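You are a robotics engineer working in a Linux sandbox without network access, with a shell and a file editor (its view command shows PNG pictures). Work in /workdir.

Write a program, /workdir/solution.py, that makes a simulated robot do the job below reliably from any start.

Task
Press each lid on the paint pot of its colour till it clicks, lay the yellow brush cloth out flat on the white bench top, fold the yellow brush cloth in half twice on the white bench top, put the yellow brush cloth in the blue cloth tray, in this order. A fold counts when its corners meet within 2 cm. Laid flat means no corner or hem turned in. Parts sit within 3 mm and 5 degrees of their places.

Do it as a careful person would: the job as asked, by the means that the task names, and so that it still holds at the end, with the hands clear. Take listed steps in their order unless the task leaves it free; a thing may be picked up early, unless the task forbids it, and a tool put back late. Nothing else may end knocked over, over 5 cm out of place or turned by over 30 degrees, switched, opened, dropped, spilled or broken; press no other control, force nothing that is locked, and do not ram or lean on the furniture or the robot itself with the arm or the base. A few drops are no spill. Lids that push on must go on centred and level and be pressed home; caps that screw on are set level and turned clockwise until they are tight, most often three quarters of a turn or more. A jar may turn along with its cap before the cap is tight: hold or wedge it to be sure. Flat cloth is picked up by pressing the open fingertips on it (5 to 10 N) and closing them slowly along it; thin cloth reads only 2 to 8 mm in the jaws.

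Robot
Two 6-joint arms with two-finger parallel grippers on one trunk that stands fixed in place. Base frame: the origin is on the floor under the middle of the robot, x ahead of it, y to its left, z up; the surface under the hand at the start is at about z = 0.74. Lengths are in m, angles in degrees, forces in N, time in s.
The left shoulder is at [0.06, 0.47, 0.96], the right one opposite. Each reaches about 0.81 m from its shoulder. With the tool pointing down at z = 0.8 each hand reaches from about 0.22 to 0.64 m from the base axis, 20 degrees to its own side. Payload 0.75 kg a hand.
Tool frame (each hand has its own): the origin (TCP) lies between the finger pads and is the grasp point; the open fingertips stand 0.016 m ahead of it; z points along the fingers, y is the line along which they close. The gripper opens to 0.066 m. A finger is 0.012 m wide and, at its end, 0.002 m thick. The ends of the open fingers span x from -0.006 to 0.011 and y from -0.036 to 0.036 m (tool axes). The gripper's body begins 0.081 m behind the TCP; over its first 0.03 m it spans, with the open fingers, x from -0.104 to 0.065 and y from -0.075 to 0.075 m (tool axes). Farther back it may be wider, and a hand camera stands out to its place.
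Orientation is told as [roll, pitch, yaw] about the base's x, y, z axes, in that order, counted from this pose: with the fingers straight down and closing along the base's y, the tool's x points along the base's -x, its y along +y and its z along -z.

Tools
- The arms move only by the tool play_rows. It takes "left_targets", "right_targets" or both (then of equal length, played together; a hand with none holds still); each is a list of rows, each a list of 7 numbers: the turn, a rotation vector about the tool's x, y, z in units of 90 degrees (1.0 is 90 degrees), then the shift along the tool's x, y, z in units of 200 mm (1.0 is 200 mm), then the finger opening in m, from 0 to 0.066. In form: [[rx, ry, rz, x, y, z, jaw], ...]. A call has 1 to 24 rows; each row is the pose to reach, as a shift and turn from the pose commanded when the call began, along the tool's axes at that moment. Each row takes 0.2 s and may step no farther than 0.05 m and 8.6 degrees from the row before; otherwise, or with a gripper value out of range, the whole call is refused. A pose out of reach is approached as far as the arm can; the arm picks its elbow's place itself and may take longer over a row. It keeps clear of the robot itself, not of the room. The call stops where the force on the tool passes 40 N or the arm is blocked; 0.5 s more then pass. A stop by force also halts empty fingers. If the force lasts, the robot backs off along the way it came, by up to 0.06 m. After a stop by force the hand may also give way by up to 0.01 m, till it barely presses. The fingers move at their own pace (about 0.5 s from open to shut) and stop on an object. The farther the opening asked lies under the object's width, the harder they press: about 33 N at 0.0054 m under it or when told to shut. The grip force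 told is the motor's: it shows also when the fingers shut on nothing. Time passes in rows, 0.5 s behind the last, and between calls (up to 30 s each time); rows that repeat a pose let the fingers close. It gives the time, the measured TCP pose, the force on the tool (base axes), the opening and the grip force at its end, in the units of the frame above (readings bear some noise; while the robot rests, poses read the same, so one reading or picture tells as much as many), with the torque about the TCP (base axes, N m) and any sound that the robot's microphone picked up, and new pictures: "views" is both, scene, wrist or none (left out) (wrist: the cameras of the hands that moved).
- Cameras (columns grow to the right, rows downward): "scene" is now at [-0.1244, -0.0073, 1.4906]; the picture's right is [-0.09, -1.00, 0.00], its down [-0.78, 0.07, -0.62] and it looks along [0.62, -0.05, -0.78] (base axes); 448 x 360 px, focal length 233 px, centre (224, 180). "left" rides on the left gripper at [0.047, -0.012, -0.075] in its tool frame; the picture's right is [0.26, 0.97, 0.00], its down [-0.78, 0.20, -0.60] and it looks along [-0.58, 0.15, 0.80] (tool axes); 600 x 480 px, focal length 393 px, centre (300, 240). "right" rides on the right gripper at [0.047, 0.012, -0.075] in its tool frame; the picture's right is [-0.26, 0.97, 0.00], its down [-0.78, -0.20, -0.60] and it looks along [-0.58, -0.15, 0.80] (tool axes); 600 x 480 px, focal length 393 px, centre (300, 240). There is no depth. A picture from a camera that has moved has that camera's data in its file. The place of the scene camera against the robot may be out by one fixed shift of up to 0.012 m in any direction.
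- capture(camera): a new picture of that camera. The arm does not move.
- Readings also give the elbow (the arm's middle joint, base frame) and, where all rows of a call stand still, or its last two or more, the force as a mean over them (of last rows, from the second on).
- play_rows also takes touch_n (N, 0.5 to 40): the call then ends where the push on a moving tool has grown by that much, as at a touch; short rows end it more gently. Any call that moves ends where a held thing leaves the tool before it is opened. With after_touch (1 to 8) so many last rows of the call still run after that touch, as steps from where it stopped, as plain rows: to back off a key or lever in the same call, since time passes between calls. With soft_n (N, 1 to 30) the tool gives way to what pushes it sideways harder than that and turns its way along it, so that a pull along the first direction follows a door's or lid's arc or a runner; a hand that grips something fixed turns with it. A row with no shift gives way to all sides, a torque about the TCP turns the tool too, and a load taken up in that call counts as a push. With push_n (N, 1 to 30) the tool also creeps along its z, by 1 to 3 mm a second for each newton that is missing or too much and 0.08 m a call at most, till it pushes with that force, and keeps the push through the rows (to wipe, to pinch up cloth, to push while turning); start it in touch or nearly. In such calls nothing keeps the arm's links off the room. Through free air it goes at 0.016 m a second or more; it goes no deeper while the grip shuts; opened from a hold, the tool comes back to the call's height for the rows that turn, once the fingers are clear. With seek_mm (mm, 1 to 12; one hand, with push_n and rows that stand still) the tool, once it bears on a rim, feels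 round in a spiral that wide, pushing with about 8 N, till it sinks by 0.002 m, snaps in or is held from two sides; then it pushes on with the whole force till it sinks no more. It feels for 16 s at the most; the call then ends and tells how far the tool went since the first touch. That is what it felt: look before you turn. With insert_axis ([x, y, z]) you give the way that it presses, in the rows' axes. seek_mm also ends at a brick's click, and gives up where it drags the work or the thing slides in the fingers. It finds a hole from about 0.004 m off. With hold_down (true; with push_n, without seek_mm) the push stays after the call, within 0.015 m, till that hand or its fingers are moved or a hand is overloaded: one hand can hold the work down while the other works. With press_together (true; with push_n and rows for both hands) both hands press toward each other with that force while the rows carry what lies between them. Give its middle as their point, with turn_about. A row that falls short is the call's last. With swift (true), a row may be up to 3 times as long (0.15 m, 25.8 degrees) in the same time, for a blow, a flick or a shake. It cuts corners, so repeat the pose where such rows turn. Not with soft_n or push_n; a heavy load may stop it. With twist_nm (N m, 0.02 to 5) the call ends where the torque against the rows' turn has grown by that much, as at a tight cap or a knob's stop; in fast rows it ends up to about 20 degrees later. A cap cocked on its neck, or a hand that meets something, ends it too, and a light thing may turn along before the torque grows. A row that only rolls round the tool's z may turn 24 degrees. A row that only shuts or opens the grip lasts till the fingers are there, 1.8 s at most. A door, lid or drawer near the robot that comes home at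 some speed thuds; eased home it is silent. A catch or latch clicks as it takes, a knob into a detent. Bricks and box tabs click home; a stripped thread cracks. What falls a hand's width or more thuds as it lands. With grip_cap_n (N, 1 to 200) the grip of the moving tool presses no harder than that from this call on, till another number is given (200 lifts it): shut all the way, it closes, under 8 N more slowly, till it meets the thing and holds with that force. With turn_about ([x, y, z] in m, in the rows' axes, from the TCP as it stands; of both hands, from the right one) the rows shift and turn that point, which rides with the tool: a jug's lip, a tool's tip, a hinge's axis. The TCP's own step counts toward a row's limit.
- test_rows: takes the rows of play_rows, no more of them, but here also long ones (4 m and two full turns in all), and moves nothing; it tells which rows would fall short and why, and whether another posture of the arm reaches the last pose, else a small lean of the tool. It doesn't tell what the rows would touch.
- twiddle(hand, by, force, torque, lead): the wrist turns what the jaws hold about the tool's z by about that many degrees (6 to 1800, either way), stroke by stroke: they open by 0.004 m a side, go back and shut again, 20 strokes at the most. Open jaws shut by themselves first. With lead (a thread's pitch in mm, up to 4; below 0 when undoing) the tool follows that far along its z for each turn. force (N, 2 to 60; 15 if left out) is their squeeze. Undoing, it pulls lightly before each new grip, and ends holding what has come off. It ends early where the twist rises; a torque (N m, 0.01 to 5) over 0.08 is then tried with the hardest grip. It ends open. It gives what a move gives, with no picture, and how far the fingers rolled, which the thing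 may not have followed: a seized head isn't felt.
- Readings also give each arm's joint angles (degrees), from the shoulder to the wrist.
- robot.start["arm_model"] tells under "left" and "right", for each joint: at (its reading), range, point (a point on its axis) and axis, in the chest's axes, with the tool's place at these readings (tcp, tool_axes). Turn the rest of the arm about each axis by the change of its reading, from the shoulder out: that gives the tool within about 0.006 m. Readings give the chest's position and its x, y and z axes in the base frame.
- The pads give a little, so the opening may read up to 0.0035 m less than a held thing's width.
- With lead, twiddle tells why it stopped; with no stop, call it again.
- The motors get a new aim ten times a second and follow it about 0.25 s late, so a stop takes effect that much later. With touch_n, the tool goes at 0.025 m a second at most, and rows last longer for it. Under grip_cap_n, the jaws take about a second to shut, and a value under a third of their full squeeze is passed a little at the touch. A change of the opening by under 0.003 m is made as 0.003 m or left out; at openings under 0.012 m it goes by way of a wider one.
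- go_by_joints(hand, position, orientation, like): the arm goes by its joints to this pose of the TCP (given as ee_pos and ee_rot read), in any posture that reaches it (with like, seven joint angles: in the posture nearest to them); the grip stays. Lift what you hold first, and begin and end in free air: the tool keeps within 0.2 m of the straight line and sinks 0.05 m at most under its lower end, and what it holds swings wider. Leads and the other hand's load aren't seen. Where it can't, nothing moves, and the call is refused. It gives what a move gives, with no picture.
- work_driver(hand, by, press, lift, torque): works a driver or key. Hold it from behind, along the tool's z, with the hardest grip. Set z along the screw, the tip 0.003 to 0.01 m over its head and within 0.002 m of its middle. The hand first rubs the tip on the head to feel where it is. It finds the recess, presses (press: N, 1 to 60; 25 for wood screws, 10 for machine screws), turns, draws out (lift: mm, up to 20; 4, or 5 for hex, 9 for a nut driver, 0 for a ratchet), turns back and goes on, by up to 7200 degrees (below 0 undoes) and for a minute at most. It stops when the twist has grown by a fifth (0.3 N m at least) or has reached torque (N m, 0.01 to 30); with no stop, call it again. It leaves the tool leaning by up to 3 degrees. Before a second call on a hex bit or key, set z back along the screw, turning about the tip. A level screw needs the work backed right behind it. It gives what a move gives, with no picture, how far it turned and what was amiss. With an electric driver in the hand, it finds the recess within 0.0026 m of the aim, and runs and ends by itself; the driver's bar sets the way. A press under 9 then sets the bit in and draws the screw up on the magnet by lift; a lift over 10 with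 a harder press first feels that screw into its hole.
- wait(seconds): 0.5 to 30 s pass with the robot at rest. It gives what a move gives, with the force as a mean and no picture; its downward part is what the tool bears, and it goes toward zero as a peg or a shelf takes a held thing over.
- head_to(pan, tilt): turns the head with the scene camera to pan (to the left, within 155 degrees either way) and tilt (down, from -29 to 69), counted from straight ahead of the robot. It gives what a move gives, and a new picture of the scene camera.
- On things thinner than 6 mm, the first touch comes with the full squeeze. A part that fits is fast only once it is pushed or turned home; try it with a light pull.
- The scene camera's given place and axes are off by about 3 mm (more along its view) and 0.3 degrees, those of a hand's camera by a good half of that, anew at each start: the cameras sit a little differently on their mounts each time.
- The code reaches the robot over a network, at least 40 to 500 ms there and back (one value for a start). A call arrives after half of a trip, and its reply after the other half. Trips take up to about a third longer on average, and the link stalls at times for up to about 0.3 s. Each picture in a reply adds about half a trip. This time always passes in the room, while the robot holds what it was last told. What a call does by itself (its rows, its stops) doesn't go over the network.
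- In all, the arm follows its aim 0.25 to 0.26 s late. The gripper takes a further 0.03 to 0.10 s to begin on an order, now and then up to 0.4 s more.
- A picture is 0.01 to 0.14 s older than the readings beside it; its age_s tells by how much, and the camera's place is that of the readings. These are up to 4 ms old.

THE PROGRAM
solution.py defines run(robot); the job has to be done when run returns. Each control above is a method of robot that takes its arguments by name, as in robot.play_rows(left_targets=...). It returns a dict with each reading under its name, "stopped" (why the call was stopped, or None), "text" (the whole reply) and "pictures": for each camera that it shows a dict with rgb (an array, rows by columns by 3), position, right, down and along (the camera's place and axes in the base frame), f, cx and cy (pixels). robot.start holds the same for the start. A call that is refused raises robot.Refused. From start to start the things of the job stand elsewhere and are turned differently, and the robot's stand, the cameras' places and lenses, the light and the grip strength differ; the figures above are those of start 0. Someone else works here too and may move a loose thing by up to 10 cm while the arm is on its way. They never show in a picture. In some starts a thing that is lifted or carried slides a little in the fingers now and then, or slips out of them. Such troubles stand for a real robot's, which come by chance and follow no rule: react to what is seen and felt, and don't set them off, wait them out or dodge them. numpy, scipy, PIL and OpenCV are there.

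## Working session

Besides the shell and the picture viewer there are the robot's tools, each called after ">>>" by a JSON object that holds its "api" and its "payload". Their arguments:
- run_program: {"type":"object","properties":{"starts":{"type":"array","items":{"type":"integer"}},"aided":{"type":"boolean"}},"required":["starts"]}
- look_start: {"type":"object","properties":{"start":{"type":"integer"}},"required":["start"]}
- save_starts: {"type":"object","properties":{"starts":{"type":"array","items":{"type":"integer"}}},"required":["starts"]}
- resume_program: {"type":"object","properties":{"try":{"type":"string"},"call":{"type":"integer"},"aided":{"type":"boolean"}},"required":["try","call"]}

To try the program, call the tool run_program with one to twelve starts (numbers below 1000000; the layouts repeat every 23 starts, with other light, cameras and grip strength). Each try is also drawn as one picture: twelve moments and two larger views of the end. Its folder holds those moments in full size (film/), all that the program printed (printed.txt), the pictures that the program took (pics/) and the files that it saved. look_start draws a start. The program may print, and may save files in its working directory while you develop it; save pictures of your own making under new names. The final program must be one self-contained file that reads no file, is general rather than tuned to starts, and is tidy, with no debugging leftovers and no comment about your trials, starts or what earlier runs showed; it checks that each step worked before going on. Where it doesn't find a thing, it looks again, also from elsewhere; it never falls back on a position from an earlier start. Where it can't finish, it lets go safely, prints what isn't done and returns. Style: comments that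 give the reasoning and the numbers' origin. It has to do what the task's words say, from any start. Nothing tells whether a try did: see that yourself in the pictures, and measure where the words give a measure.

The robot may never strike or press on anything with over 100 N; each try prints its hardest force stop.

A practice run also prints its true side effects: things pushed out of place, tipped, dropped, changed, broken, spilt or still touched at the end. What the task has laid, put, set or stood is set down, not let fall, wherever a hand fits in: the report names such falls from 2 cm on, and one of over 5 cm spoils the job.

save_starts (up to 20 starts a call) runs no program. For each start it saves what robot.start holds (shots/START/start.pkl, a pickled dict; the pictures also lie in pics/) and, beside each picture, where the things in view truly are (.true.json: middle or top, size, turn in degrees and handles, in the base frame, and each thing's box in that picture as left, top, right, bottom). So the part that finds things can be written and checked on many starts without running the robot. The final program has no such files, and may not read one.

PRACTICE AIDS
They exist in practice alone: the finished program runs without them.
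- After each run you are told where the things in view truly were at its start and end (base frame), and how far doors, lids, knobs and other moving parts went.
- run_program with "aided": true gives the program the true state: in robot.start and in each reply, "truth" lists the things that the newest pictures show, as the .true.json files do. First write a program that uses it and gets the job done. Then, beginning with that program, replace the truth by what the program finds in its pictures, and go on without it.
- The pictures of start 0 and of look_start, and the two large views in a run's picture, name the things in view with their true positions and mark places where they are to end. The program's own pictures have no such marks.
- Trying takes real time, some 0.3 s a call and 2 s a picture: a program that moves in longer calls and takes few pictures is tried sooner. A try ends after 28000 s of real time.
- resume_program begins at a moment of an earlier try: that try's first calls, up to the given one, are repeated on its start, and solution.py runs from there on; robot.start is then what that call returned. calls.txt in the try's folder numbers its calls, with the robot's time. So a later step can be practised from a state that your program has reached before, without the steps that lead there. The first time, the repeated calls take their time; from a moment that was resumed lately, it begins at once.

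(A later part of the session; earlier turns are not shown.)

```bash
cd /workdir && RE="VARIANT|F1 (fold|turn)|F2|CHECK|SETBACK|TRAY|REFUSED" N=170 dev/sm 031 0 1 2 5 6 9 2>&1 | cut -c1-200 | head -230
```

```text
== 0
10 11s TRAY [ 0.4639 -0.446 ] left -0.278 yaw -25 2 true [0.457, -0.447] -0.284 -26 open 0.22 d [ 96 135 205 46 230 79] top 0.812
22 36s TRAY [ 0.451 -0.4719] left -0.304 yaw -25 2 true [0.444, -0.473] -0.310 -26 open 0.22 d [ 96 135 205 46 230 79] top 0.812
134 288s VARIANT 6 K 0.045 low
166 341s F1 fold_first L [-1 -2] R [-18 11] z [ 1 10 21 4] max 21/27 base 292 open 0.52 top 0.761
166 341s CHECK ok
177 365s F1 turn_half_fold L [ 0 -2] R [-19 11] z [ 1 10 21 5] max 22/27 base 288 open 0.51 top 0.761
199 411s F2 held [ 1 -1] [ -1 -43] [ -3 -25] z [ 1 3 32 16] max 43/53 at [ 558 -106] open 0.24 top 0.777
212 432s F2 fold_second [0 0] [ 6 17] [ 2 -9] z [1 2 1 7] max 26/27 at [ 558 -107] open 0.27 top 0.764
212 432s SETBACK the corners of a fold don't meet check_fold<passes<_run_code<_run_module_as_main
225 459s F2 bring_to_tray [1 0] [ 7 16] [ 5 -9] z [1 2 1 7] max 25/25 at [ 652 -249] open 0.28 top 0.763
235 480s F2 pinched [ 0 -1] [ 7 16] [ 5 -8] z [1 2 1 7] max 24/25 at [ 658 -252] open 0.26 top 0.779
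237 483s F2 tow0 [ 1 -2] [8 9] [ 3 -14] z [1 2 1 6] max 24/25 at [ 643 -279] open 0.24 top 0.807
239 486s F2 tow1 [ 2 -1] [8 6] [ 4 -17] z [1 2 2 6] max 24/24 at [ 621 -317] open 0.24 top 0.806
241 489s F2 tow2 [1 0] [5 6] [ 5 -18] z [1 2 3 7] max 24/24 at [ 600 -349] open 0.24 top 0.809
243 491s F2 tow3 [0 4] [4 6] [ 5 -9] z [ 1 4 7 32] max 15/33 at [ 583 -388] open 0.24 top 0.808
245 494s F2 tow4 [-1 2] [3 4] [ 3 -19] z [ 5 6 7 10] max 22/23 at [ 567 -430] open 0.23 top 0.807
248 496s F2 tow5 [0 1] [3 4] [ 3 -20] z [ 5 6 7 10] max 23/23 at [ 558 -444] open 0.26 top 0.775
252 502s F2 opened [-1 2] [2 4] [ 2 -20] z [ 5 6 7 10] max 25/25 at [ 558 -445] open 0.27 top 0.768
262 514s TRAY [ 0.4507 -0.4722] left -0.304 yaw -25 2 true [0.444, -0.473] -0.310 -26 open 0.27 d [25 4 2 21 22 5] top 0.768
263 514s F2 in tray [-1 2] [2 4] [ 2 -20] z [ 5 6 7 10] max 25/25 at [ 558 -445] open 0.27 top 0.768
279 534s TRAY [ 0.4508 -0.4719] left -0.304 yaw -25 2 true [0.444, -0.473] -0.310 -26 open 0.27 d [25 4 2 21 22 5] top 0.768
371 733s SETBACK no two opposite corners were found hold_diagonal<spread<_run_code<_run_module_as_main
383 753s TRAY [ 0.4511 -0.4721] left -0.304 yaw -25 2 true [0.444, -0.473] -0.310 -26 open 0.2 d [ 30 122 34 87 111 105] top 0.822
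504 1012s VARIANT 6 K 0.065 lower
535 1064s F1 fold_first L [-6 2] R [-7 9] z [ 1 2 14 1] max 11/17 base 295 open 0.51 top 0.754
535 1064s CHECK ok
547 1091s F1 turn_half_fold L [-7 1] R [-8 8] z [ 1 2 14 1] max 11/17 base 292 open 0.51 top 0.754
560 1116s F2 held [-7 2] [ -4 -47] [ -3 -73] z [ 1 2 40 8] max 75/76 at [ 566 -112] open 0.25 top 0.78
573 1136s F2 fold_second [-7 4] [1 5] [10 -2] z [ 1 2 2 10] max 18/19 at [ 566 -112] open 0.27 top 0.769
573 1136s CHECK ok
585 1163s F2 bring_to_tray [-6 4] [3 5] [10 -1] z [ 1 2 2 10] max 17/19 at [ 655 -242] open 0.27 top 0.769
595 1183s F2 pinched [-6 4] [1 3] [ 3 -4] z [ 1 2 2 14] max 12/17 at [ 656 -236] open 0.23 top 0.789
597 1186s F2 tow0 [-6 4] [1 3] [ 2 -4] z [ 1 2 2 14] max 12/17 at [ 639 -257] open 0.22 top 0.804
599 1188s F2 tow1 [-6 4] [1 3] [ 2 -4] z [ 1 2 2 14] max 12/17 at [ 615 -288] open 0.22 top 0.805
601 1191s F2 tow2 [-7 3] [0 2] [-2 -5] z [ 1 2 2 15] max 10/16 at [ 609 -303] open 0.23 top 0.803
603 1194s F2 tow3 [-6 1] [ 2 -1] [-9 -1] z [ 1 1 2 16] max 11/18 at [ 584 -384] open 0.22 top 0.795
605 1196s F2 tow4 [-7 -1] [ 2 -1] [-10 -18] z [37 40 37 47] max 21/23 at [ 559 -423] open 0.21 top 0.787
608 1198s F2 tow5 [-7 0] [ 0 -1] [-10 -5] z [ 5 6 6 21] max 11/19 at [ 554 -435] open 0.24 top 0.782
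612 1204s F2 opened [-6 0] [ 2 -1] [-9 -5] z [ 5 6 6 21] max 11/19 at [ 553 -434] open 0.26 top 0.773
622 1217s TRAY [ 0.4419 -0.495 ] left -0.326 yaw -26 2 true [0.434, -0.496] -0.333 -26 open 0.26 d [ 6 8 19 19 2 16] top 0.773
623 1217s F2 in tray [-6 0] [ 2 -1] [-9 -5] z [ 5 6 6 21] max 11/19 at [ 553 -434] open 0.26 top 0.773
639 1238s TRAY [ 0.442 -0.496] left -0.326 yaw -27 2 true [0.434, -0.496] -0.333 -26 open 0.26 d [ 6 8 19 19 2 16] top 0.773
== 1
10 11s TRAY [ 0.4588 -0.3764] left -0.230 yaw -13 2 true [0.461, -0.383] -0.242 -13 open 0.21 d [ 98 124 203 49 221 90] top 0.807
23 39s TRAY [ 0.4411 -0.4516] left -0.305 yaw -13 2 true [0.443, -0.458] -0.317 -13 open 0.21 d [ 98 124 203 49 221 90] top 0.807
131 285s SETBACK the cloth doesn't lie flat spread<_run_code<_run_module_as_main
141 300s TRAY [ 0.4408 -0.4516] left -0.306 yaw -13 2 true [0.443, -0.458] -0.317 -13 open 0.46 d [347 225 245 267 483 87] top 0.773
271 592s SETBACK the cloth doesn't lie flat spread<_run_code<_run_module_as_main
281 606s TRAY [ 0.4408 -0.4515] left -0.306 yaw -13 2 true [0.443, -0.458] -0.317 -13 open 0.71 d [372 230 359 239 462 405] top 0.773
367 792s SETBACK the cloth doesn't lie flat spread<_run_code<_run_module_as_main
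377 806s TRAY [ 0.4408 -0.4512] left -0.305 yaw -13 2 true [0.443, -0.458] -0.317 -13 open 0.74 d [237 233 380 272 394 369] top 0.764
517 1117s SETBACK the cloth doesn't lie flat spread<_run_code<_run_module_as_main
527 1131s TRAY [ 0.441 -0.4514] left -0.305 yaw -13 2 true [0.443, -0.458] -0.317 -13 open 0.64 d [313 219 298 278 423 360] top 0.782
549 1184s SETBACK the cloth hangs too low take_tail<take_tail<hold_diagonal<spread<_run_code
563 1209s TRAY [ 0.4407 -0.4514] left -0.305 yaw -13 2 true [0.443, -0.458] -0.317 -13 open 0.24 d [178 152 118 87 202 145] top 0.806
== 2
10 11s TRAY [ 0.4226 -0.51 ] left -0.365 yaw 12 2 true [0.418, -0.507] -0.368 12 open 0.23 d [101 122 190 86 222 102] top 0.809
74 150s SETBACK the cloth's free corners don't hang down lay_flaps<hold_short_side<spread<_run_code<_run_module_as_main
87 172s TRAY [ 0.423 -0.5097] left -0.365 yaw 12 2 true [0.418, -0.507] -0.368 12 open 0.28 d [210 88 267 58 289 185] top 0.793
241 516s VARIANT 2 K 0.045 high
274 568s F1 fold_first L [-9 0] R [-13 2] z [ 1 19 17 1] max 13/21 base 289 open 0.52 top 0.759
274 568s CHECK ok
285 593s F1 turn_half_fold L [-8 -1] R [-13 1] z [ 1 20 17 1] max 13/21 base 288 open 0.51 top 0.76
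303 643s SETBACK an edge escapes the fingers take_edge<take_edge<take_hem<fold_second<_run_code
315 660s TRAY [ 0.4226 -0.5097] left -0.365 yaw 12 2 true [0.418, -0.507] -0.368 12 open 0.47 d [ 35 262 21 275 275 264] top 0.772
419 882s VARIANT 2 K 0.065 low
454 939s F1 fold_first L [ 1 -3] R [-11 13] z [ 1 2 21 1] max 17/26 base 292 open 0.51 top 0.761
454 939s CHECK ok
466 965s F1 turn_half_fold L [ 1 -3] R [-13 12] z [ 1 2 20 1] max 18/26 base 289 open 0.51 top 0.76
483 996s F2 held [ 0 -2] [-30 -42] [-12 -65] z [ 1 8 49 8] max 66/71 at [ 570 -101] open 0.23 top 0.789
496 1016s F2 fold_second [ 1 -2] [-3 9] [-7 7] z [ 1 2 2 35] max 12/35 at [ 567 -109] open 0.26 top 0.775
496 1016s SETBACK the corners of a fold don't meet check_fold<passes<_run_code<_run_module_as_main
510 1046s F2 bring_to_tray [ 1 -2] [-3 9] [-7 7] z [ 1 2 2 32] max 12/33 at [ 459 -209] open 0.27 top 0.772
520 1066s F2 pinched [ 2 -1] [-2 11] [-5 8] z [ 1 2 1 33] max 13/33 at [ 470 -218] open 0.23 top 0.781
522 1069s F2 tow0 [ 2 -1] [-2 10] [-4 5] z [ 1 2 1 29] max 12/29 at [ 469 -244] open 0.21 top 0.809
524 1071s F2 tow1 [ 1 -1] [-3 10] [-4 4] z [ 1 2 1 29] max 12/29 at [ 471 -285] open 0.21 top 0.81
526 1074s F2 tow2 [2 0] [-2 7] [3 1] z [ 1 2 1 21] max 9/21 at [ 474 -323] open 0.21 top 0.809
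528 1076s F2 tow3 [ 0 -1] [-4 3] [ 9 -14] z [31 32 41 40] max 21/21 at [ 484 -377] open 0.18 top 0.809
530 1078s F2 tow4 [1 0] [-2 4] [ 6 -13] z [ 5 7 7 28] max 19/29 at [ 494 -406] open 0.21 top 0.809
533 1081s F2 tow5 [0 0] [-3 4] [ 6 -13] z [ 5 7 7 29] max 19/29 at [ 494 -416] open 0.23 top 0.776
537 1086s F2 opened [0 0] [-3 4] [ 6 -13] z [ 5 7 7 29] max 19/29 at [ 494 -415] open 0.26 top 0.777
547 1098s TRAY [ 0.423 -0.5098] left -0.365 yaw 12 2 true [0.418, -0.507] -0.368 12 open 0.26 d [ 2 28 29 5 26 5] top 0.777
548 1098s F2 in tray [0 0] [-3 4] [ 6 -13] z [ 5 7 7 29] max 19/29 at [ 494 -415] open 0.26 top 0.777
564 1118s TRAY [ 0.4227 -0.51 ] left -0.365 yaw 12 2 true [0.418, -0.507] -0.368 12 open 0.26 d [ 2 28 29 5 26 5] top 0.777
654 1316s SETBACK the cloth doesn't lie flat spread<_run_code<_run_module_as_main
664 1330s TRAY [ 0.4226 -0.5097] left -0.365 yaw 12 2 true [0.418, -0.507] -0.368 12 open 0.43 d [238 284 317 221 117 401] top 0.78
== 5
10 12s TRAY [ 0.455 -0.432] left -0.316 yaw 0 2 true [0.449, -0.436] -0.324 0 open 0.23 d [115 108 189 66 213 119] top 0.807
107 238s SETBACK the cloth doesn't lie flat spread<_run_code<_run_module_as_main
117 253s TRAY [ 0.455 -0.432] left -0.316 yaw 0 2 true [0.449, -0.436] -0.324 0 open 0.69 d [331 247 323 153 372 388] top 0.784
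240 518s SETBACK the cloth doesn't lie flat spread<_run_code<_run_module_as_main
250 532s TRAY [ 0.454 -0.432] left -0.316 yaw 0 2 true [0.449, -0.436] -0.324 0 open 0.65 d [343 278 390 106 362 431] top 0.766
351 756s SETBACK no two opposite corners were found hold_diagonal<spread<_run_code<_run_module_as_main
363 776s TRAY [ 0.455 -0.432] left -0.316 yaw 0 2 true [0.449, -0.436] -0.324 0 open 0.24 d [140 33 86 107 108 107] top 0.81
448 972s SETBACK the cloth doesn't lie flat spread<_run_code<_run_module_as_main
458 987s TRAY [ 0.455 -0.432] left -0.316 yaw 0 2 true [0.449, -0.436] -0.324 0 open 0.45 d [269 254 342 206 448 93] top 0.786
544 1182s SETBACK the hands would touch each other keep_apart<move<hover<drag<hang_over_edge
554 1197s TRAY [ 0.455 -0.432] left -0.316 yaw 0 2 true [0.449, -0.436] -0.324 0 open 0.8 d [400 167 374 285 430 456] top 0.784
== 6
62 90s TRAY [ 0.4454 -0.4683] left -0.303 yaw 24 2 true [0.447, -0.472] -0.312 24 open 0.22 d [123 94 171 58 203 114] top 0.806
160 315s VARIANT 6 K 0.045 lower
194 370s F1 fold_first L [ 3 -7] R [-14 3] z [ 1 14 17 1] max 14/21 base 295 open 0.52 top 0.757
194 370s CHECK ok
205 395s F1 turn_half_fold L [ 2 -8] R [-14 2] z [ 1 14 17 1] max 14/21 base 292 open 0.51 top 0.757
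219 422s F2 held [ 3 -7] [ -3 -56] [-15 -60] z [ 1 14 30 11] max 62/63 at [ 574 -108] open 0.25 top 0.777
232 442s F2 fold_second [ 6 -6] [6 2] [ 1 -30] z [ 1 5 10 30] max 32/42 at [ 574 -109] open 0.27 top 0.77
232 442s CHECK ok
243 466s F2 bring_to_tray [ 7 -6] [7 3] [ 4 -30] z [ 1 5 9 30] max 33/42 at [ 406 -160] open 0.28 top 0.77
252 484s F2 pinched [ 7 -7] [7 1] [ 0 -30] z [ 1 5 9 30] max 33/42 at [ 411 -152] open 0.25 top 0.778
254 487s F2 tow0 [ 6 -7] [6 2] [ -1 -33] z [ 1 5 9 30] max 36/44 at [ 413 -170] open 0.25 top 0.794
256 490s F2 tow1 [ 7 -6] [6 2] [ 0 -33] z [ 1 5 9 30] max 35/44 at [ 426 -211] open 0.25 top 0.793
258 492s F2 tow2 [ 6 -6] [ 5 -1] [ 1 -37] z [ 1 5 9 31] max 37/48 at [ 430 -220] open 0.25 top 0.792
260 495s F2 tow3 [ 7 -5] [ 4 -5] [ 1 -18] z [ 1 4 5 46] max 18/48 at [ 470 -292] open 0.24 top 0.786
262 497s F2 tow4 [6 0] [3 0] [ 2 -22] z [22 24 27 34] max 22/25 at [ 486 -338] open 0.25 top 0.774
265 500s F2 tow5 [ 6 -2] [ 5 -4] [ 2 -32] z [ 5 11 14 33] max 32/43 at [ 491 -353] open 0.26 top 0.773
269 505s F2 opened [ 6 -2] [ 5 -4] [ 1 -34] z [ 5 11 14 34] max 34/45 at [ 491 -353] open 0.27 top 0.774
279 518s TRAY [ 0.4486 -0.4724] left -0.307 yaw 24 2 true [0.45, -0.476] -0.316 24 open 0.27 d [ 8 4 36 45 11 39] top 0.774
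280 518s F2 in tray [ 6 -2] [ 5 -4] [ 1 -34] z [ 5 11 14 34] max 34/45 at [ 491 -353] open 0.27 top 0.774
296 538s TRAY [ 0.4486 -0.4723] left -0.307 yaw 24 2 true [0.45, -0.476] -0.316 24 open 0.27 d [ 8 4 36 45 11 39] top 0.774
393 740s SETBACK no two opposite corners were found hold_diagonal<spread<_run_code<_run_module_as_main
405 760s TRAY [ 0.4484 -0.4722] left -0.307 yaw 24 2 true [0.45, -0.476] -0.316 24 open 0.28 d [142 158 85 74 44 215] top 0.809
542 1065s VARIANT 6 K 0.065 high
574 1118s F1 fold_first L [ 1 -8] R [-16 3] z [ 1 18 21 1] max 16/26 base 292 open 0.5 top 0.761
574 1118s CHECK ok
585 1143s F1 turn_half_fold L [ 1 -8] R [-16 1] z [ 1 18 21 1] max 16/26 base 293 open 0.5 top 0.761
601 1173s F2 held [ 3 -7] [ -7 -56] [-16 -76] z [ 1 14 31 7] max 77/77 at [580 -95] open 0.26 top 0.775
614 1194s F2 fold_second [ 5 -6] [-4 5] [ 7 -16] z [ 1 8 6 19] max 24/27 at [580 -96] open 0.27 top 0.767
614 1194s CHECK ok
626 1221s F2 bring_to_tray [ 5 -6] [-4 5] [ 7 -16] z [ 1 8 7 19] max 24/27 at [ 415 -160] open 0.27 top 0.764
635 1239s F2 pinched [ 5 -7] [-3 3] [ 7 -20] z [ 1 8 7 19] max 25/28 at [ 410 -151] open 0.25 top 0.778
637 1242s F2 tow0 [ 5 -7] [-4 4] [ 6 -19] z [ 1 8 7 17] max 25/27 at [ 416 -183] open 0.2 top 0.839
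639 1246s F2 tow1 [23 9] [17 14] [36 15] z [11 18 16 44] max 39/51 at [ 405 -324] open 0.1 top 0.933
641 1249s F2 tow2 [ 49 -20] [39 1] [63 -8] z [26 24 25 53] max 64/69 at [ 414 -365] open 0.12 top 0.933
643 1252s F2 tow3 [ 66 -12] [36 9] [78 32] z [22 25 26 46] max 84/88 at [ 418 -373] open 0.15 top 0.884
645 1255s F2 tow4 [67 -9] [39 8] [ 74 -16] z [ 6 12 13 10] max 76/76 at [ 425 -375] open 0.19 top 0.843
648 1258s F2 tow5 [68 9] [41 10] [79 -8] z [ 5 13 6 12] max 79/80 at [ 430 -400] open 0.24 top 0.773
652 1263s F2 opened [69 10] [41 10] [79 -7] z [ 5 11 6 11] max 80/80 at [ 430 -401] open 0.24 top 0.775
662 1276s TRAY [ 0.4485 -0.4724] left -0.307 yaw 24 2 true [0.45, -0.476] -0.316 24 open 0.24 d [70 28 42 80 42 20] top 0.775
663 1276s F2 in tray [69 10] [41 10] [79 -7] z [ 5 11 6 11] max 80/80 at [ 430 -401] open 0.24 top 0.775
679 1297s TRAY [ 0.4485 -0.4724] left -0.307 yaw 24 2 true [0.45, -0.476] -0.316 24 open 0.24 d [70 28 42 80 42 20] top 0.775
== 9
10 9s TRAY [ 0.4183 -0.414 ] left -0.285 yaw 5 2 true [0.421, -0.414] -0.290 5 open 0.2 d [103 124 204 54 224 101] top 0.816
22 33s TRAY [ 0.4195 -0.4352] left -0.305 yaw 5 2 true [0.423, -0.435] -0.311 5 open 0.2 d [103 124 204 54 224 101] top 0.816
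102 196s SETBACK the hands would touch each other keep_apart<move<hover<pinch<pinch
117 220s TRAY [ 0.4192 -0.4352] left -0.305 yaw 5 2 true [0.423, -0.435] -0.311 5 open 0.19 d [125 49 70 97 113 104] top 0.818
209 399s SETBACK the cloth doesn't lie flat spread<_run_code<_run_module_as_main
219 410s TRAY [ 0.4194 -0.4352] left -0.305 yaw 5 2 true [0.423, -0.435] -0.311 5 open 0.67 d [408 98 315 260 358 408] top 0.772
258 488s SETBACK a pose is out of reach move<go<_go2<find_tail<take_tail
272 511s TRAY [ 0.4196 -0.4352] left -0.305 yaw 5 2 true [0.423, -0.435] -0.311 5 open 0.27 d [164 167 314 116 315 149] top 0.8
421 811s SETBACK the cloth doesn't lie flat spread<_run_code<_run_module_as_main
431 823s TRAY [ 0.4194 -0.4353] left -0.306 yaw 5 2 true [0.423, -0.435] -0.311 5 open 0.64 d [382 249 222 227 435 288] top 0.777
578 1127s VARIANT 22 K 0.065 lower
609 1173s F1 fold_first L [-5 -4] R [-12 3] z [ 6 17 23 4] max 12/23 base 291 open 0.51 top 0.763
609 1173s CHECK ok
620 1196s F1 turn_half_fold L [-3 -4] R [-13 4] z [ 6 17 23 4] max 13/23 base 288 open 0.5 top 0.763
```

```bash
cd /workdir && RE="VARIANT|F1 (fold)|F2 (fold|bring|pinched|in tray)|CHECK|SETBACK|REFUSED" N=170 dev/sm 031 11 12 14 15 16 22 2>&1 | cut -c1-200 | head -200; RE="F2" dev/sm 032 0
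```

```text
== 11
129 234s SETBACK the hands would touch each other keep_apart<move<hover<drag<hang_over_edge
238 462s SETBACK the cloth doesn't lie flat spread<_run_code<_run_module_as_main
363 716s SETBACK the cloth doesn't lie flat spread<_run_code<_run_module_as_main
472 958s VARIANT 11 K 0.045 low
505 1010s F1 fold_first L [ 3 -4] R [-9 7] z [ 1 15 11 6] max 11/15 base 293 open 0.51 top 0.76
505 1010s CHECK ok
545 1084s F2 fold_second [4 1] [ 0 18] [10 1] z [ 1 3 8 28] max 20/29 at [ 571 -107] open 0.28 top 0.773
545 1084s SETBACK the corners of a fold don't meet check_fold<passes<_run_code<_run_module_as_main
558 1110s F2 bring_to_tray [4 1] [ 2 21] [10 4] z [ 1 3 15 25] max 21/26 at [ 566 -147] open 0.29 top 0.774
566 1127s F2 pinched [5 0] [ 4 21] [14 3] z [ 1 2 16 19] max 22/26 at [ 574 -153] open 0.26 top 0.784
594 1160s F2 in tray [4 1] [-2 8] [ 9 -13] z [ 5 7 23 26] max 24/26 at [ 562 -368] open 0.27 top 0.771
== 12
162 326s VARIANT 5 K 0.065 low
196 385s F1 fold_first L [-1 -3] R [-5 14] z [ 1 4 20 2] max 15/24 base 292 open 0.51 top 0.76
196 385s CHECK ok
234 460s F2 fold_second [-2 3] [-5 14] [ 0 11] z [ 1 2 2 18] max 14/20 at [ 575 -102] open 0.26 top 0.76
234 460s CHECK ok
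246 488s F2 bring_to_tray [-2 4] [ 0 14] [ 1 12] z [ 1 2 3 14] max 14/18 at [ 506 -139] open 0.27 top 0.759
255 507s F2 pinched [-2 3] [ 0 12] [ 2 10] z [ 1 2 3 12] max 12/15 at [ 514 -137] open 0.24 top 0.779
283 545s F2 in tray [-4 3] [-2 6] [ 6 -10] z [ 5 6 7 16] max 18/20 at [ 529 -343] open 0.27 top 0.766
411 823s SETBACK no two opposite corners were found hold_diagonal<spread<_run_code<_run_module_as_main
551 1136s SETBACK the cloth doesn't lie flat spread<_run_code<_run_module_as_main
663 1388s VARIANT 5 K 0.045 low
== 14
137 308s VARIANT 14 K 0.045 high
169 363s F1 fold_first L [-3 -2] R [-11 0] z [ 1 14 13 2] max 11/16 base 291 open 0.51 top 0.756
169 363s CHECK ok
210 442s F2 fold_second [ 1 -1] [-37 29] [-9 17] z [ 1 2 11 1] max 48/49 at [ 572 -106] open 0.27 top 0.767
210 442s CHECK ok
221 467s F2 bring_to_tray [ 2 -1] [-23 25] [-11 14] z [ 1 2 22 6] max 37/42 at [ 575 -196] open 0.27 top 0.77
230 487s F2 pinched [ 2 -1] [-18 24] [-8 11] z [ 1 3 24 7] max 33/39 at [ 581 -193] open 0.24 top 0.8
258 527s F2 in tray [30 9] [-4 66] [20 42] z [ 5 10 11 5] max 66/66 at [ 478 -445] open 0.22 top 0.793
445 947s SETBACK the cloth doesn't lie flat spread<_run_code<_run_module_as_main
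578 1234s VARIANT 14 K 0.065 low
610 1289s F1 fold_first L [ 1 -9] R [-4 -2] z [ 1 8 9 11] max 9/11 base 291 open 0.51 top 0.753
610 1289s CHECK ok
649 1367s F2 fold_second [ 0 -7] [ 5 10] [ 8 -11] z [1 4 6 1] max 21/21 at [ 575 -100] open 0.27 top 0.767
649 1367s CHECK ok
661 1394s F2 bring_to_tray [ 1 -7] [ 6 10] [ 9 -9] z [1 3 6 1] max 19/20 at [ 576 -192] open 0.27 top 0.766
670 1414s F2 pinched [ 0 -7] [6 9] [ 7 -8] z [1 3 5 1] max 17/18 at [ 585 -184] open 0.26 top 0.775
698 1451s F2 in tray [ 0 -5] [5 4] [ 9 -20] z [ 5 8 11 7] max 25/25 at [ 519 -394] open 0.27 top 0.774
== 15
129 255s SETBACK the cloth doesn't lie flat spread<_run_code<_run_module_as_main
205 406s SETBACK the cloth doesn't lie flat spread<_run_code<_run_module_as_main
279 546s SETBACK the cloth's free corners don't hang down lay_flaps<hold_short_side<spread<_run_code<_run_module_as_main
435 857s VARIANT 14 K 0.065 high
466 903s F1 fold_first L [-2 -5] R [-21 9] z [ 4 20 24 5] max 22/29 base 290 open 0.51 top 0.764
466 903s SETBACK the corners of a fold don't meet check_fold<passes<_run_code<_run_module_as_main
505 969s F2 fold_second [ 0 -3] [-8 23] [-3 19] z [ 1 3 1 20] max 27/28 at [567 -96] open 0.27 top 0.766
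505 969s SETBACK the corners of a fold don't meet check_fold<passes<_run_code<_run_module_as_main
519 996s F2 bring_to_tray [-1 -3] [-8 23] [-2 18] z [ 1 3 1 19] max 27/27 at [ 567 -184] open 0.27 top 0.767
530 1021s F2 pinched [-1 -1] [-14 24] [-7 17] z [ 1 3 1 21] max 28/28 at [ 557 -172] open 0.23 top 0.794
558 1052s F2 in tray [ 0 11] [-35 46] [-26 34] z [ 9 10 5 21] max 58/58 at [ 504 -399] open 0.26 top 0.777
== 16
133 299s SETBACK the cloth doesn't lie flat spread<_run_code<_run_module_as_main
242 547s VARIANT 16 K 0.045 lower
275 603s F1 fold_first L [-13 -22] R [-4 -3] z [ 1 5 12 11] max 26/26 base 294 open 0.5 top 0.76
275 603s SETBACK the corners of a fold don't meet check_fold<passes<_run_code<_run_module_as_main
314 678s F2 fold_second [-13 -18] [2 8] [ -4 -17] z [1 4 2 9] max 30/30 at [ 581 -105] open 0.27 top 0.769
314 678s SETBACK the corners of a fold don't meet check_fold<passes<_run_code<_run_module_as_main
326 704s F2 bring_to_tray [-15 -16] [3 7] [ -2 -16] z [1 4 2 8] max 29/29 at [ 606 -246] open 0.28 top 0.77
334 722s F2 pinched [-14 -15] [ 3 10] [ 1 -17] z [1 3 2 4] max 30/30 at [ 605 -239] open 0.25 top 0.775
362 757s F2 in tray [-14 -20] [0 7] [ -9 -31] z [ 5 7 6 11] max 39/40 at [ 554 -434] open 0.28 top 0.782
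486 1027s VARIANT 16 K 0.065 high
519 1082s F1 fold_first L [-1 -8] R [-9 5] z [ 2 7 17 2] max 10/18 base 296 open 0.51 top 0.757
519 1082s CHECK ok
559 1159s F2 fold_second [ 1 -5] [-2 16] [-12 18] z [1 3 1 5] max 26/26 at [ 580 -112] open 0.26 top 0.762
559 1159s CHECK ok
572 1187s F2 bring_to_tray [ 1 -5] [ 0 16] [-11 18] z [1 3 1 5] max 26/26 at [ 604 -255] open 0.27 top 0.761
582 1208s F2 pinched [ 0 -4] [ 1 18] [-9 12] z [1 3 1 7] max 22/22 at [ 608 -254] open 0.24 top 0.782
610 1247s F2 in tray [-6 43] [ 4 55] [ 8 39] z [5 5 5 6] max 55/55 at [ 524 -504] open 0.26 top 0.779
665 1361s SETBACK a pose is out of reach move<go<_go2<find_tail<take_tail
== 22
94 192s VARIANT 22 K 0.065 lower
127 241s F1 fold_first L [-2 -5] R [-15 6] z [ 1 16 18 1] max 16/23 base 293 open 0.5 top 0.758
127 241s CHECK ok
182 346s F2 fold_second [ 3 -3] [16 19] [17 11] z [ 1 3 1 15] max 26/26 at [570 -90] open 0.28 top 0.766
182 346s SETBACK the corners of a fold don't meet check_fold<passes<_run_code<_run_module_as_main
196 373s F2 bring_to_tray [ 2 -2] [15 20] [17 12] z [ 1 3 1 14] max 25/25 at [ 530 -161] open 0.28 top 0.766
206 397s F2 pinched [ 2 -1] [19 18] [23 7] z [ 1 3 1 13] max 26/27 at [ 543 -180] open 0.26 top 0.791
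233 427s SETBACK the cloth doesn't lie folded in the tray put_in_tray<_run_code<_run_module_as_main
234 427s F2 in tray [ 2 -2] [17 6] [19 -5] z [ 1 3 1 15] max 20/24 at [ 538 -390] open 0.28 top 0.769
344 642s SETBACK the hands would touch each other keep_apart<move<hover<drag<draw_back
458 866s SETBACK the hands would touch each other keep_apart<move<hover<pinch<pinch
558 1075s SETBACK the cloth doesn't lie flat spread<_run_code<_run_module_as_main
692 1346s VARIANT 2 K 0.045 lower
724 1394s F1 fold_first L [-2 -1] R [-12 6] z [ 6 10 23 1] max 13/26 base 288 open 0.5 top 0.763
724 1394s CHECK ok
== 0
218 415s F2 begin [7 2] [14 1] [12 -5] z [ 1 3 4 15] max 14/19 at [ 645 -232] open 0.27 top 0.767
229 437s F2 pinched [7 2] [13 2] [13 -8] z [ 1 3 2 16] max 15/21 at [ 650 -233] open 0.25 top 0.778
231 440s F2 tow0 [6 1] [13 1] [ 10 -11] z [ 1 3 2 16] max 15/21 at [ 629 -253] open 0.22 top 0.808
233 443s F2 tow1 [7 2] [13 3] [12 -9] z [ 1 3 2 16] max 15/21 at [ 602 -287] open 0.22 top 0.807
235 445s F2 tow2 [6 2] [13 3] [ 13 -11] z [ 1 3 1 10] max 17/19 at [ 583 -321] open 0.23 top 0.809
237 448s F2 tow3 [7 2] [11 0] [13 -5] z [ 1 2 2 39] max 14/41 at [ 567 -373] open 0.22 top 0.808
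239 450s F2 tow4 [5 3] [12 3] [ 17 -15] z [ 5 7 5 17] max 23/26 at [ 538 -413] open 0.23 top 0.809
242 453s F2 tow5 [6 2] [12 3] [ 17 -17] z [ 5 7 5 18] max 23/27 at [ 533 -424] open 0.25 top 0.772
246 458s F2 opened [6 3] [13 4] [ 18 -16] z [ 5 7 5 17] max 24/27 at [ 533 -424] open 0.27 top 0.765
257 471s F2 in tray [6 3] [13 4] [ 18 -16] z [ 5 7 5 17] max 24/27 at [ 533 -424] open 0.27 top 0.765
```

```bash
cd /workdir && cat src/70_flat.py && cat dev/xe.py dev/xf.py
```

```text
# ---------------------------------------------------------------- laying the cloth flat

BENCH_EDGE = 0.21   # x of the bench's front edge
NEAR_EDGE = 0.272   # where the cloth's near edge is laid


def stretch(rig, middle):
    """Draw the hands apart till the cloth between them is taut; the soft wrists then give by
    about 3 mm for each newton. Returns their distance."""
    for apart in np.arange(0.18, SHORT, 0.025):
        lead(rig, (middle, abreast(rig, apart, 25)), speed=0.2)
        span = norm(rig.left.position - rig.right.position)
        if span < apart - 0.008:
            break
    return span + 0.01


def lay_out(rig, lane):
    """Lift the held short side till the cloth hangs free, shake down what lies over it,
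    lay the cloth from far to near, and let go of it at the bench's edge."""
    lead(rig, ([0.4, lane, 0.98], abreast(rig, 0.18, 25)), speed=0.2)
    apart = stretch(rig, [0.4, lane, 1.2])
    shake(rig, [0.4, lane, 1.2], apart + 0.01, 0.11)
    stance = abreast(rig, apart)
    lay(rig, stance, [0.675, lane], [0.27, lane], LONG - 0.05)
    lead(rig, ([0.232, lane, BENCH_Z + 0.02], turned(stance, turn(np.radians(28) * LEFT))), speed=0.08)
    lift_off(rig, *rig.arms, jaw=OPEN)


def take_near_end(rig, outline):
    """Pinch the hem at both near corners, the outer finger just on the cloth."""
    along = unit(outline.corner(-1, 1) - outline.corner(-1, -1))
    inward = np.cross(along, UP)
    points = {arm: outline.corner(-1, arm.sign) + (OPEN / 2 + 0.003) * inward - arm.sign * 0.014 * along
              for arm in rig.arms}
    deeper = max(0.0, ROBOT_FRONT + 0.078 - min(point[0] for point in points.values()))
    pinch(rig, {arm: grip_along(arm, points[arm] + deeper * inward, inward) for arm in rig.arms})
    still_held(*rig.arms)


def across_at(outline, x):
    """For each side, points of the cloth at this x, from its edge to its middle."""
    ys = outline.points[(abs(outline.points[:, 0] - x) < PLAN.step) & (outline.depth > 0.02), 1]
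    if not len(ys):
        raise Setback("the cloth doesn't reach the bench's edge")
    return {1: np.linspace([x, ys.max(), 0], [x, ys.mean() + 0.06, 0], 4),
            -1: np.linspace([x, ys.min(), 0], [x, ys.mean() - 0.06, 0], 4)}


def hang_over_edge(rig, outline, room):
    """Slide the near end over the bench's edge, where it hangs out straight. Two thirds of the
    cloth's length stay on top and hold it there. Returns how far it was moved."""
    far = min(outline.corner(1, side)[0] for side in (1, -1))
    total = max(far - (BENCH_EDGE + 2 / 3 * LONG), 0.0)
    count, moved = int(np.ceil(total / 0.1)), 0.0
    for _ in range(count):   # a longer piece would ruck up ahead of the fingers
        step = total / count
        points = across_at(outline, BENCH_EDGE + 0.02 + step + moved)
        drag(rig, {arm: stroke(arm, room, [(point + (farther - moved) * AHEAD, point + (farther - moved - step) * AHEAD)
                                           for farther in (0, 0.025, 0.05) for point in points[arm.sign]])
                   for arm in rig.arms})
        moved += step
    return moved


def draw_back(rig, outline, room, moved):
    """Draw the cloth by its far corners to its place in the lane."""
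    tips, lane = {side: outline.corner(1, side) - moved * AHEAD for side in (1, -1)}, room.lane
    along = unit(tips[1] - tips[-1])
    half = min(norm(tips[1] - tips[-1]), SHORT) / 2 + 0.009   # the soft arms then keep the far hem taut
    places = [*itertools.product((0.025, 0.05, 0.08), (0.03, 0.045, 0.06, 0.08, 0.1)), (0.025, 0.15), (0.025, 0.2)]
    drag(rig, {arm: stroke(arm, room, [(tips[arm.sign] + back * np.cross(UP, along) - arm.sign * inset * along,
                                        np.array([NEAR_EDGE + LONG - back, lane + arm.sign * (half - inset), 0]))
                                       for inset, back in places])
               for arm in rig.arms})


def is_ready(outline, lane):
    """Whether it lies flat, and in its place in the lane."""
    off = outline.points.mean(0)[:2] - [NEAR_EDGE + LONG / 2, lane]
    room_for_hands = min(outline.corner(-1, side)[0] for side in (1, -1)) > ROBOT_FRONT + 0.072
    return outline.is_flat() and abs(outline.yaw) < 8 and norm(off) < 0.035 and room_for_hands


def straighten(rig, outline, room):
    """Hang the rumpled near end over the edge and draw it back; once more if it alone is still at fault."""
    for _ in range(2):
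        draw_back(rig, outline, room, hang_over_edge(rig, outline, room))
        outline = look_at_cloth(rig, room.lane)
        if outline.is_flat() or not outline.whole_end(1):
            break
    return outline


def spread(rig, room, attempt, layered):
    """One go at laying the cloth flat from however it lies. Returns its outline.

    Laid down by a short side, the trailing end comes out straight and the held end rumpled; that one is
    then straightened over the bench's edge. A corner that was held twisted leaves a flap along the side;
    for that the cloth is taken by its near end and laid again. Creases that outlast this call for a new start."""
    lane = room.lane
    outline = look_at_cloth(rig, lane)
    if not outline.is_flat() or attempt % 3 == 2:
        holder = pick_up(rig, outline, room, None if layered or attempt % 4 == 2 else int(attempt % 4 == 3))
        hold_short_side(rig, hold_diagonal(rig, holder, lane), lane)
        for relays_left in (1, 0):
            lay_out(rig, lane)
            outline = look_at_cloth(rig, lane)
            if outline.share < 0.72:   # a flap this wide doesn't hang out
                break
            outline = straighten(rig, outline, room)
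            if outline.is_flat() or not relays_left or outline.width(-1) < SHORT - 0.04:
                break
            take_near_end(rig, outline)
    for _ in range(2):
        if outline.is_flat() and not is_ready(outline, lane):
            draw_back(rig, outline, room, 0.0)
            outline = look_at_cloth(rig, lane)
    if not is_ready(outline, lane):
        raise Setback("the cloth doesn't lie flat")
    return outline
def cloth(): return PX.truth['yellow brush cloth']
def own(): return np.array(cloth()['own_corners'])
def dists():
    o=own(); return (1000*np.array([norm(o[i]-o[j]) for i,j in((0,1),(1,2),(2,3),(3,0),(0,2),(1,3))])).round()
def tstate():
    try: return ['open',cloth()['lies_open'],'d',dists(),'top',cloth()['top_z']]
    except KeyError: return []
def peek(t,hands=()):
    old=PX.__dict__.get('tag',''); PX.tag=t
    for a in hands: RIG[0].look(a)
    RIG[0].look(); PX.tag=old
def trect(t):
    c=np.array(t.get('centre',t.get('top'))); return np.array([c+i*heading(t['yaw'])*t['size'][0]/2+j*heading(t['yaw']+90)*t['size'][1]/2 for i,j in((1,1),(1,-1),(-1,-1),(-1,1))])
_lac=look_at_cloth
def look_at_cloth(rig,lane):
    old=PX.__dict__.get('tag',''); fr=traceback.extract_stack()[-2]; PX.tag=fr.name+':'+PX.__dict__.get('did',''); o=_lac(rig,lane)
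    say('OUT',PX.tag,'share %.2f'%o.share,(o.size*1000).round(),'yaw %.0f'%o.yaw,'gaps '+' '.join('%.0f'%(o.gap(*k)*1000) for k in o.meetings),*(['seams',o.seams()] if re.search('fold|bring',fr.name) else []),'FLAT' if o.is_flat() else '',*tstate()); PX.tag=old; PX.did=''; return o
_pinch=pinch
def pinch(rig,holds,*a,**k):
    who=traceback.extract_stack()[-2].name
    _pinch(rig,holds,*a,**k); say('PINCH',who,[round(a.width*1000,1) for a in holds])
_init_s=Setback.__init__
def _sb(s,*a):
    _init_s(s,*a); st=[f.name for f in traceback.extract_stack()[:-1] if f.name not in('g','run','main','<module>','call')]
    say('SETBACK',*a,'<'.join(st[::-1][:5]))
Setback.__init__=_sb
def did(names):
    for name in names.split():
        def wrapf(f,name=name):
            def g(*a,**k):
                r=f(*a,**k); PX.did=name; return r
            return g
        globals()[name]=wrapf(globals()[name])
did('lay_out draw_back put_down')
_tt=take_tail
def take_tail(rig,holder,*a):
    PX.tag='tail'; r=_tt(rig,holder,*a); PX.tag=''; arm=rig.other(holder)
    try: d=[norm(own()-h.position).min() for h in(holder,)]
    except KeyError: d=''
    PX.tag='taken'; rig.look(arm); PX.tag=''
    say('TAIL',arm.side,a[0],'%.3f'%r,'w %.1f %.1f'%(holder.width*1000,arm.width*1000)); return r
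_lay=lay
def lay(rig,stance,start,end,length,*a):
    say('LAY w',[round(a.width*1000,1) for a in stance]); return _lay(rig,stance,start,end,length,*a)
_tray=Tray.__init__
def _tray2(s,rig):
    old=PX.__dict__.get('tag',''); PX.tag='tray'; _tray(s,rig); PX.tag=old; t=PX.truth.get('cloth tray')
    say('TRAY',s.middle[:2],'left %.3f'%s.left_end,'yaw %.0f'%(bearing(s.rightward)+90),len(s.pictures),*(['true',t['top'][:2],'%.3f'%trect(t)[:,1].max(),wrap(t['yaw']-90,180)] if t else []),*tstate())
Tray.__init__=_tray2
trace('lay_flaps')
def truth_room(rig):
    rig.look(); st=PX.truth['paint pot strip']
    pots={c:Round(POT,np.array(st['centre'])+[0,0,.017]+k*.0595*heading(st['yaw'])) for c,k in zip(COLOURS,(-1.5,-.5,.5,1.5))}
    return Room(pots,trect(PX.truth['paint pot board'])[:,1].min())

_go=Rig.go
def _go2(s,arm,*a,**k):
    if traceback.extract_stack()[-2].name=='take_tail' and k.get('jaw')==0.0: PX.tag='lowered'; s.look(arm)
    _go(s,arm,*a,**k)
Rig.go=_go2
TRAYS={0: [0.457, -0.447], 1: [0.461, -0.383], 2: [0.418, -0.507], 3: [0.431, -0.383], 4: [0.448, -0.339], 5: [0.449, -0.436], 6: [0.447, -0.472], 7: [0.453, -0.508], 8: [0.435, -0.346], 9: [0.421, -0.414], 10: [0.432, -0.369], 11: [0.461, -0.425], 12: [0.441, -0.393], 13: [0.452, -0.467], 14: [0.419, -0.444], 15: [0.428, -0.404], 16: [0.439, -0.505], 17: [0.418, -0.404], 18: [0.451, -0.487], 19: [0.448, -0.418], 20: [0.447, -0.302], 21: [0.454, -0.452], 22: [0.421, -0.439]}

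def layout(): return min(TRAYS,key=lambda s:norm(np.array(TRAYS[s])-PX.truth['cloth tray']['top'][:2]))
F={}
def mm(v): return (np.asarray(v)*1000).round().astype(int)
def note(t,hands=(),look=True):
    """corner offsets in the cloth's own frame (toward the open end, toward its first left), mm; layers bottom to top"""
    if look: peek(t,hands)
    o=own()[F['I']]; z=mm(o[:,2]-BENCH_Z); R=turn(np.radians(F['rot'])*UP)
    if F['stage']==1:
        F['err']=max(norm(o[1]-o[0]),norm(o[2]-o[3])); F['flat']=max(norm((o[1]-o[0])[:2]),norm((o[2]-o[3])[:2]))
        say('F1',t,'L',mm((o[1]-o[0])@R)[:2],'R',mm((o[2]-o[3])@R)[:2],'z',z,'max %.0f/%.0f'%(F['flat']*1000,F['err']*1000),'base %.0f'%(norm(o[0]-o[3])*1000),'open',cloth()['lies_open'],'top',cloth()['top_z'])
    else:
        F['err']=norm(o[:,None]-o).max(); F['flat']=norm((o[:,None]-o)[...,:2]).max()
        say('F2',t,*[mm((o[k]-o[0])@R)[:2] for k in(1,2,3)],'z',z,'max %.0f/%.0f'%(F['flat']*1000,F['err']*1000),'at',mm(o[0][:2]),'open',cloth()['lies_open'],'top',cloth()['top_z'])
def begin_folds():
    o=own(); c=o-o.mean(0)
    F['I']=[int(np.argmax(c@[e,s,0])) for e,s in((1,1),(-1,1),(-1,-1),(1,-1))]; F['stage']=1; F['rot']=0   # bottom L, top L, top R, bottom R
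_te=take_edge
def take_edge(rig,edges,*a,**k):
    o0=own(); pin=_te(rig,edges,*a,**k); peek('pinched',edges); o=own()[F['I']]
    for arm,(p,w) in edges.items():
        near=norm(o-arm.position)<.1
        say('EDGE',arm.side,'pin %.3f'%pin,'from tip (in,aside,up)',*[mm((c-arm.position)@np.array([w,np.cross(UP,w),UP]).T) for c in o[near]])
    say('   moved',*[mm(v)[:2] for v in (own()-o0)[F['I']]]); return pin
_fc=far_corners
def far_corners(rig,lane):
    PX.tag='ahead'; c=_fc(rig,lane); rig.look(); PX.tag=''; o=own()[F['I']]
    say('AHEAD',*[mm(v[:2]) for v in c.values()],'true',*[mm(v[:2]) for v in o[[0,3]]]); return c
_ro=roll_out
def roll_out(rig,places,way,layers):
    note('held',places); say('   tips',*[mm(a.position-BENCH_Z*UP) for a in places]); _ro(rig,places,way,layers)
def follow(name,rot=None,stage=None):
    f=globals()[name]
    def g(rig,outline,*a):
        if name=='fold_first': begin_folds()
        if stage: F['stage']=stage
        PX.did=name; o=f(rig,outline,*a)
        if rot is not None: F['rot']=rot+o.yaw
        note(name,look=False); return o
    globals()[name]=g
follow('fold_first',0); follow('turn_half_fold',-90); follow('fold_second',None,2); follow('bring_to_tray',0)
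```

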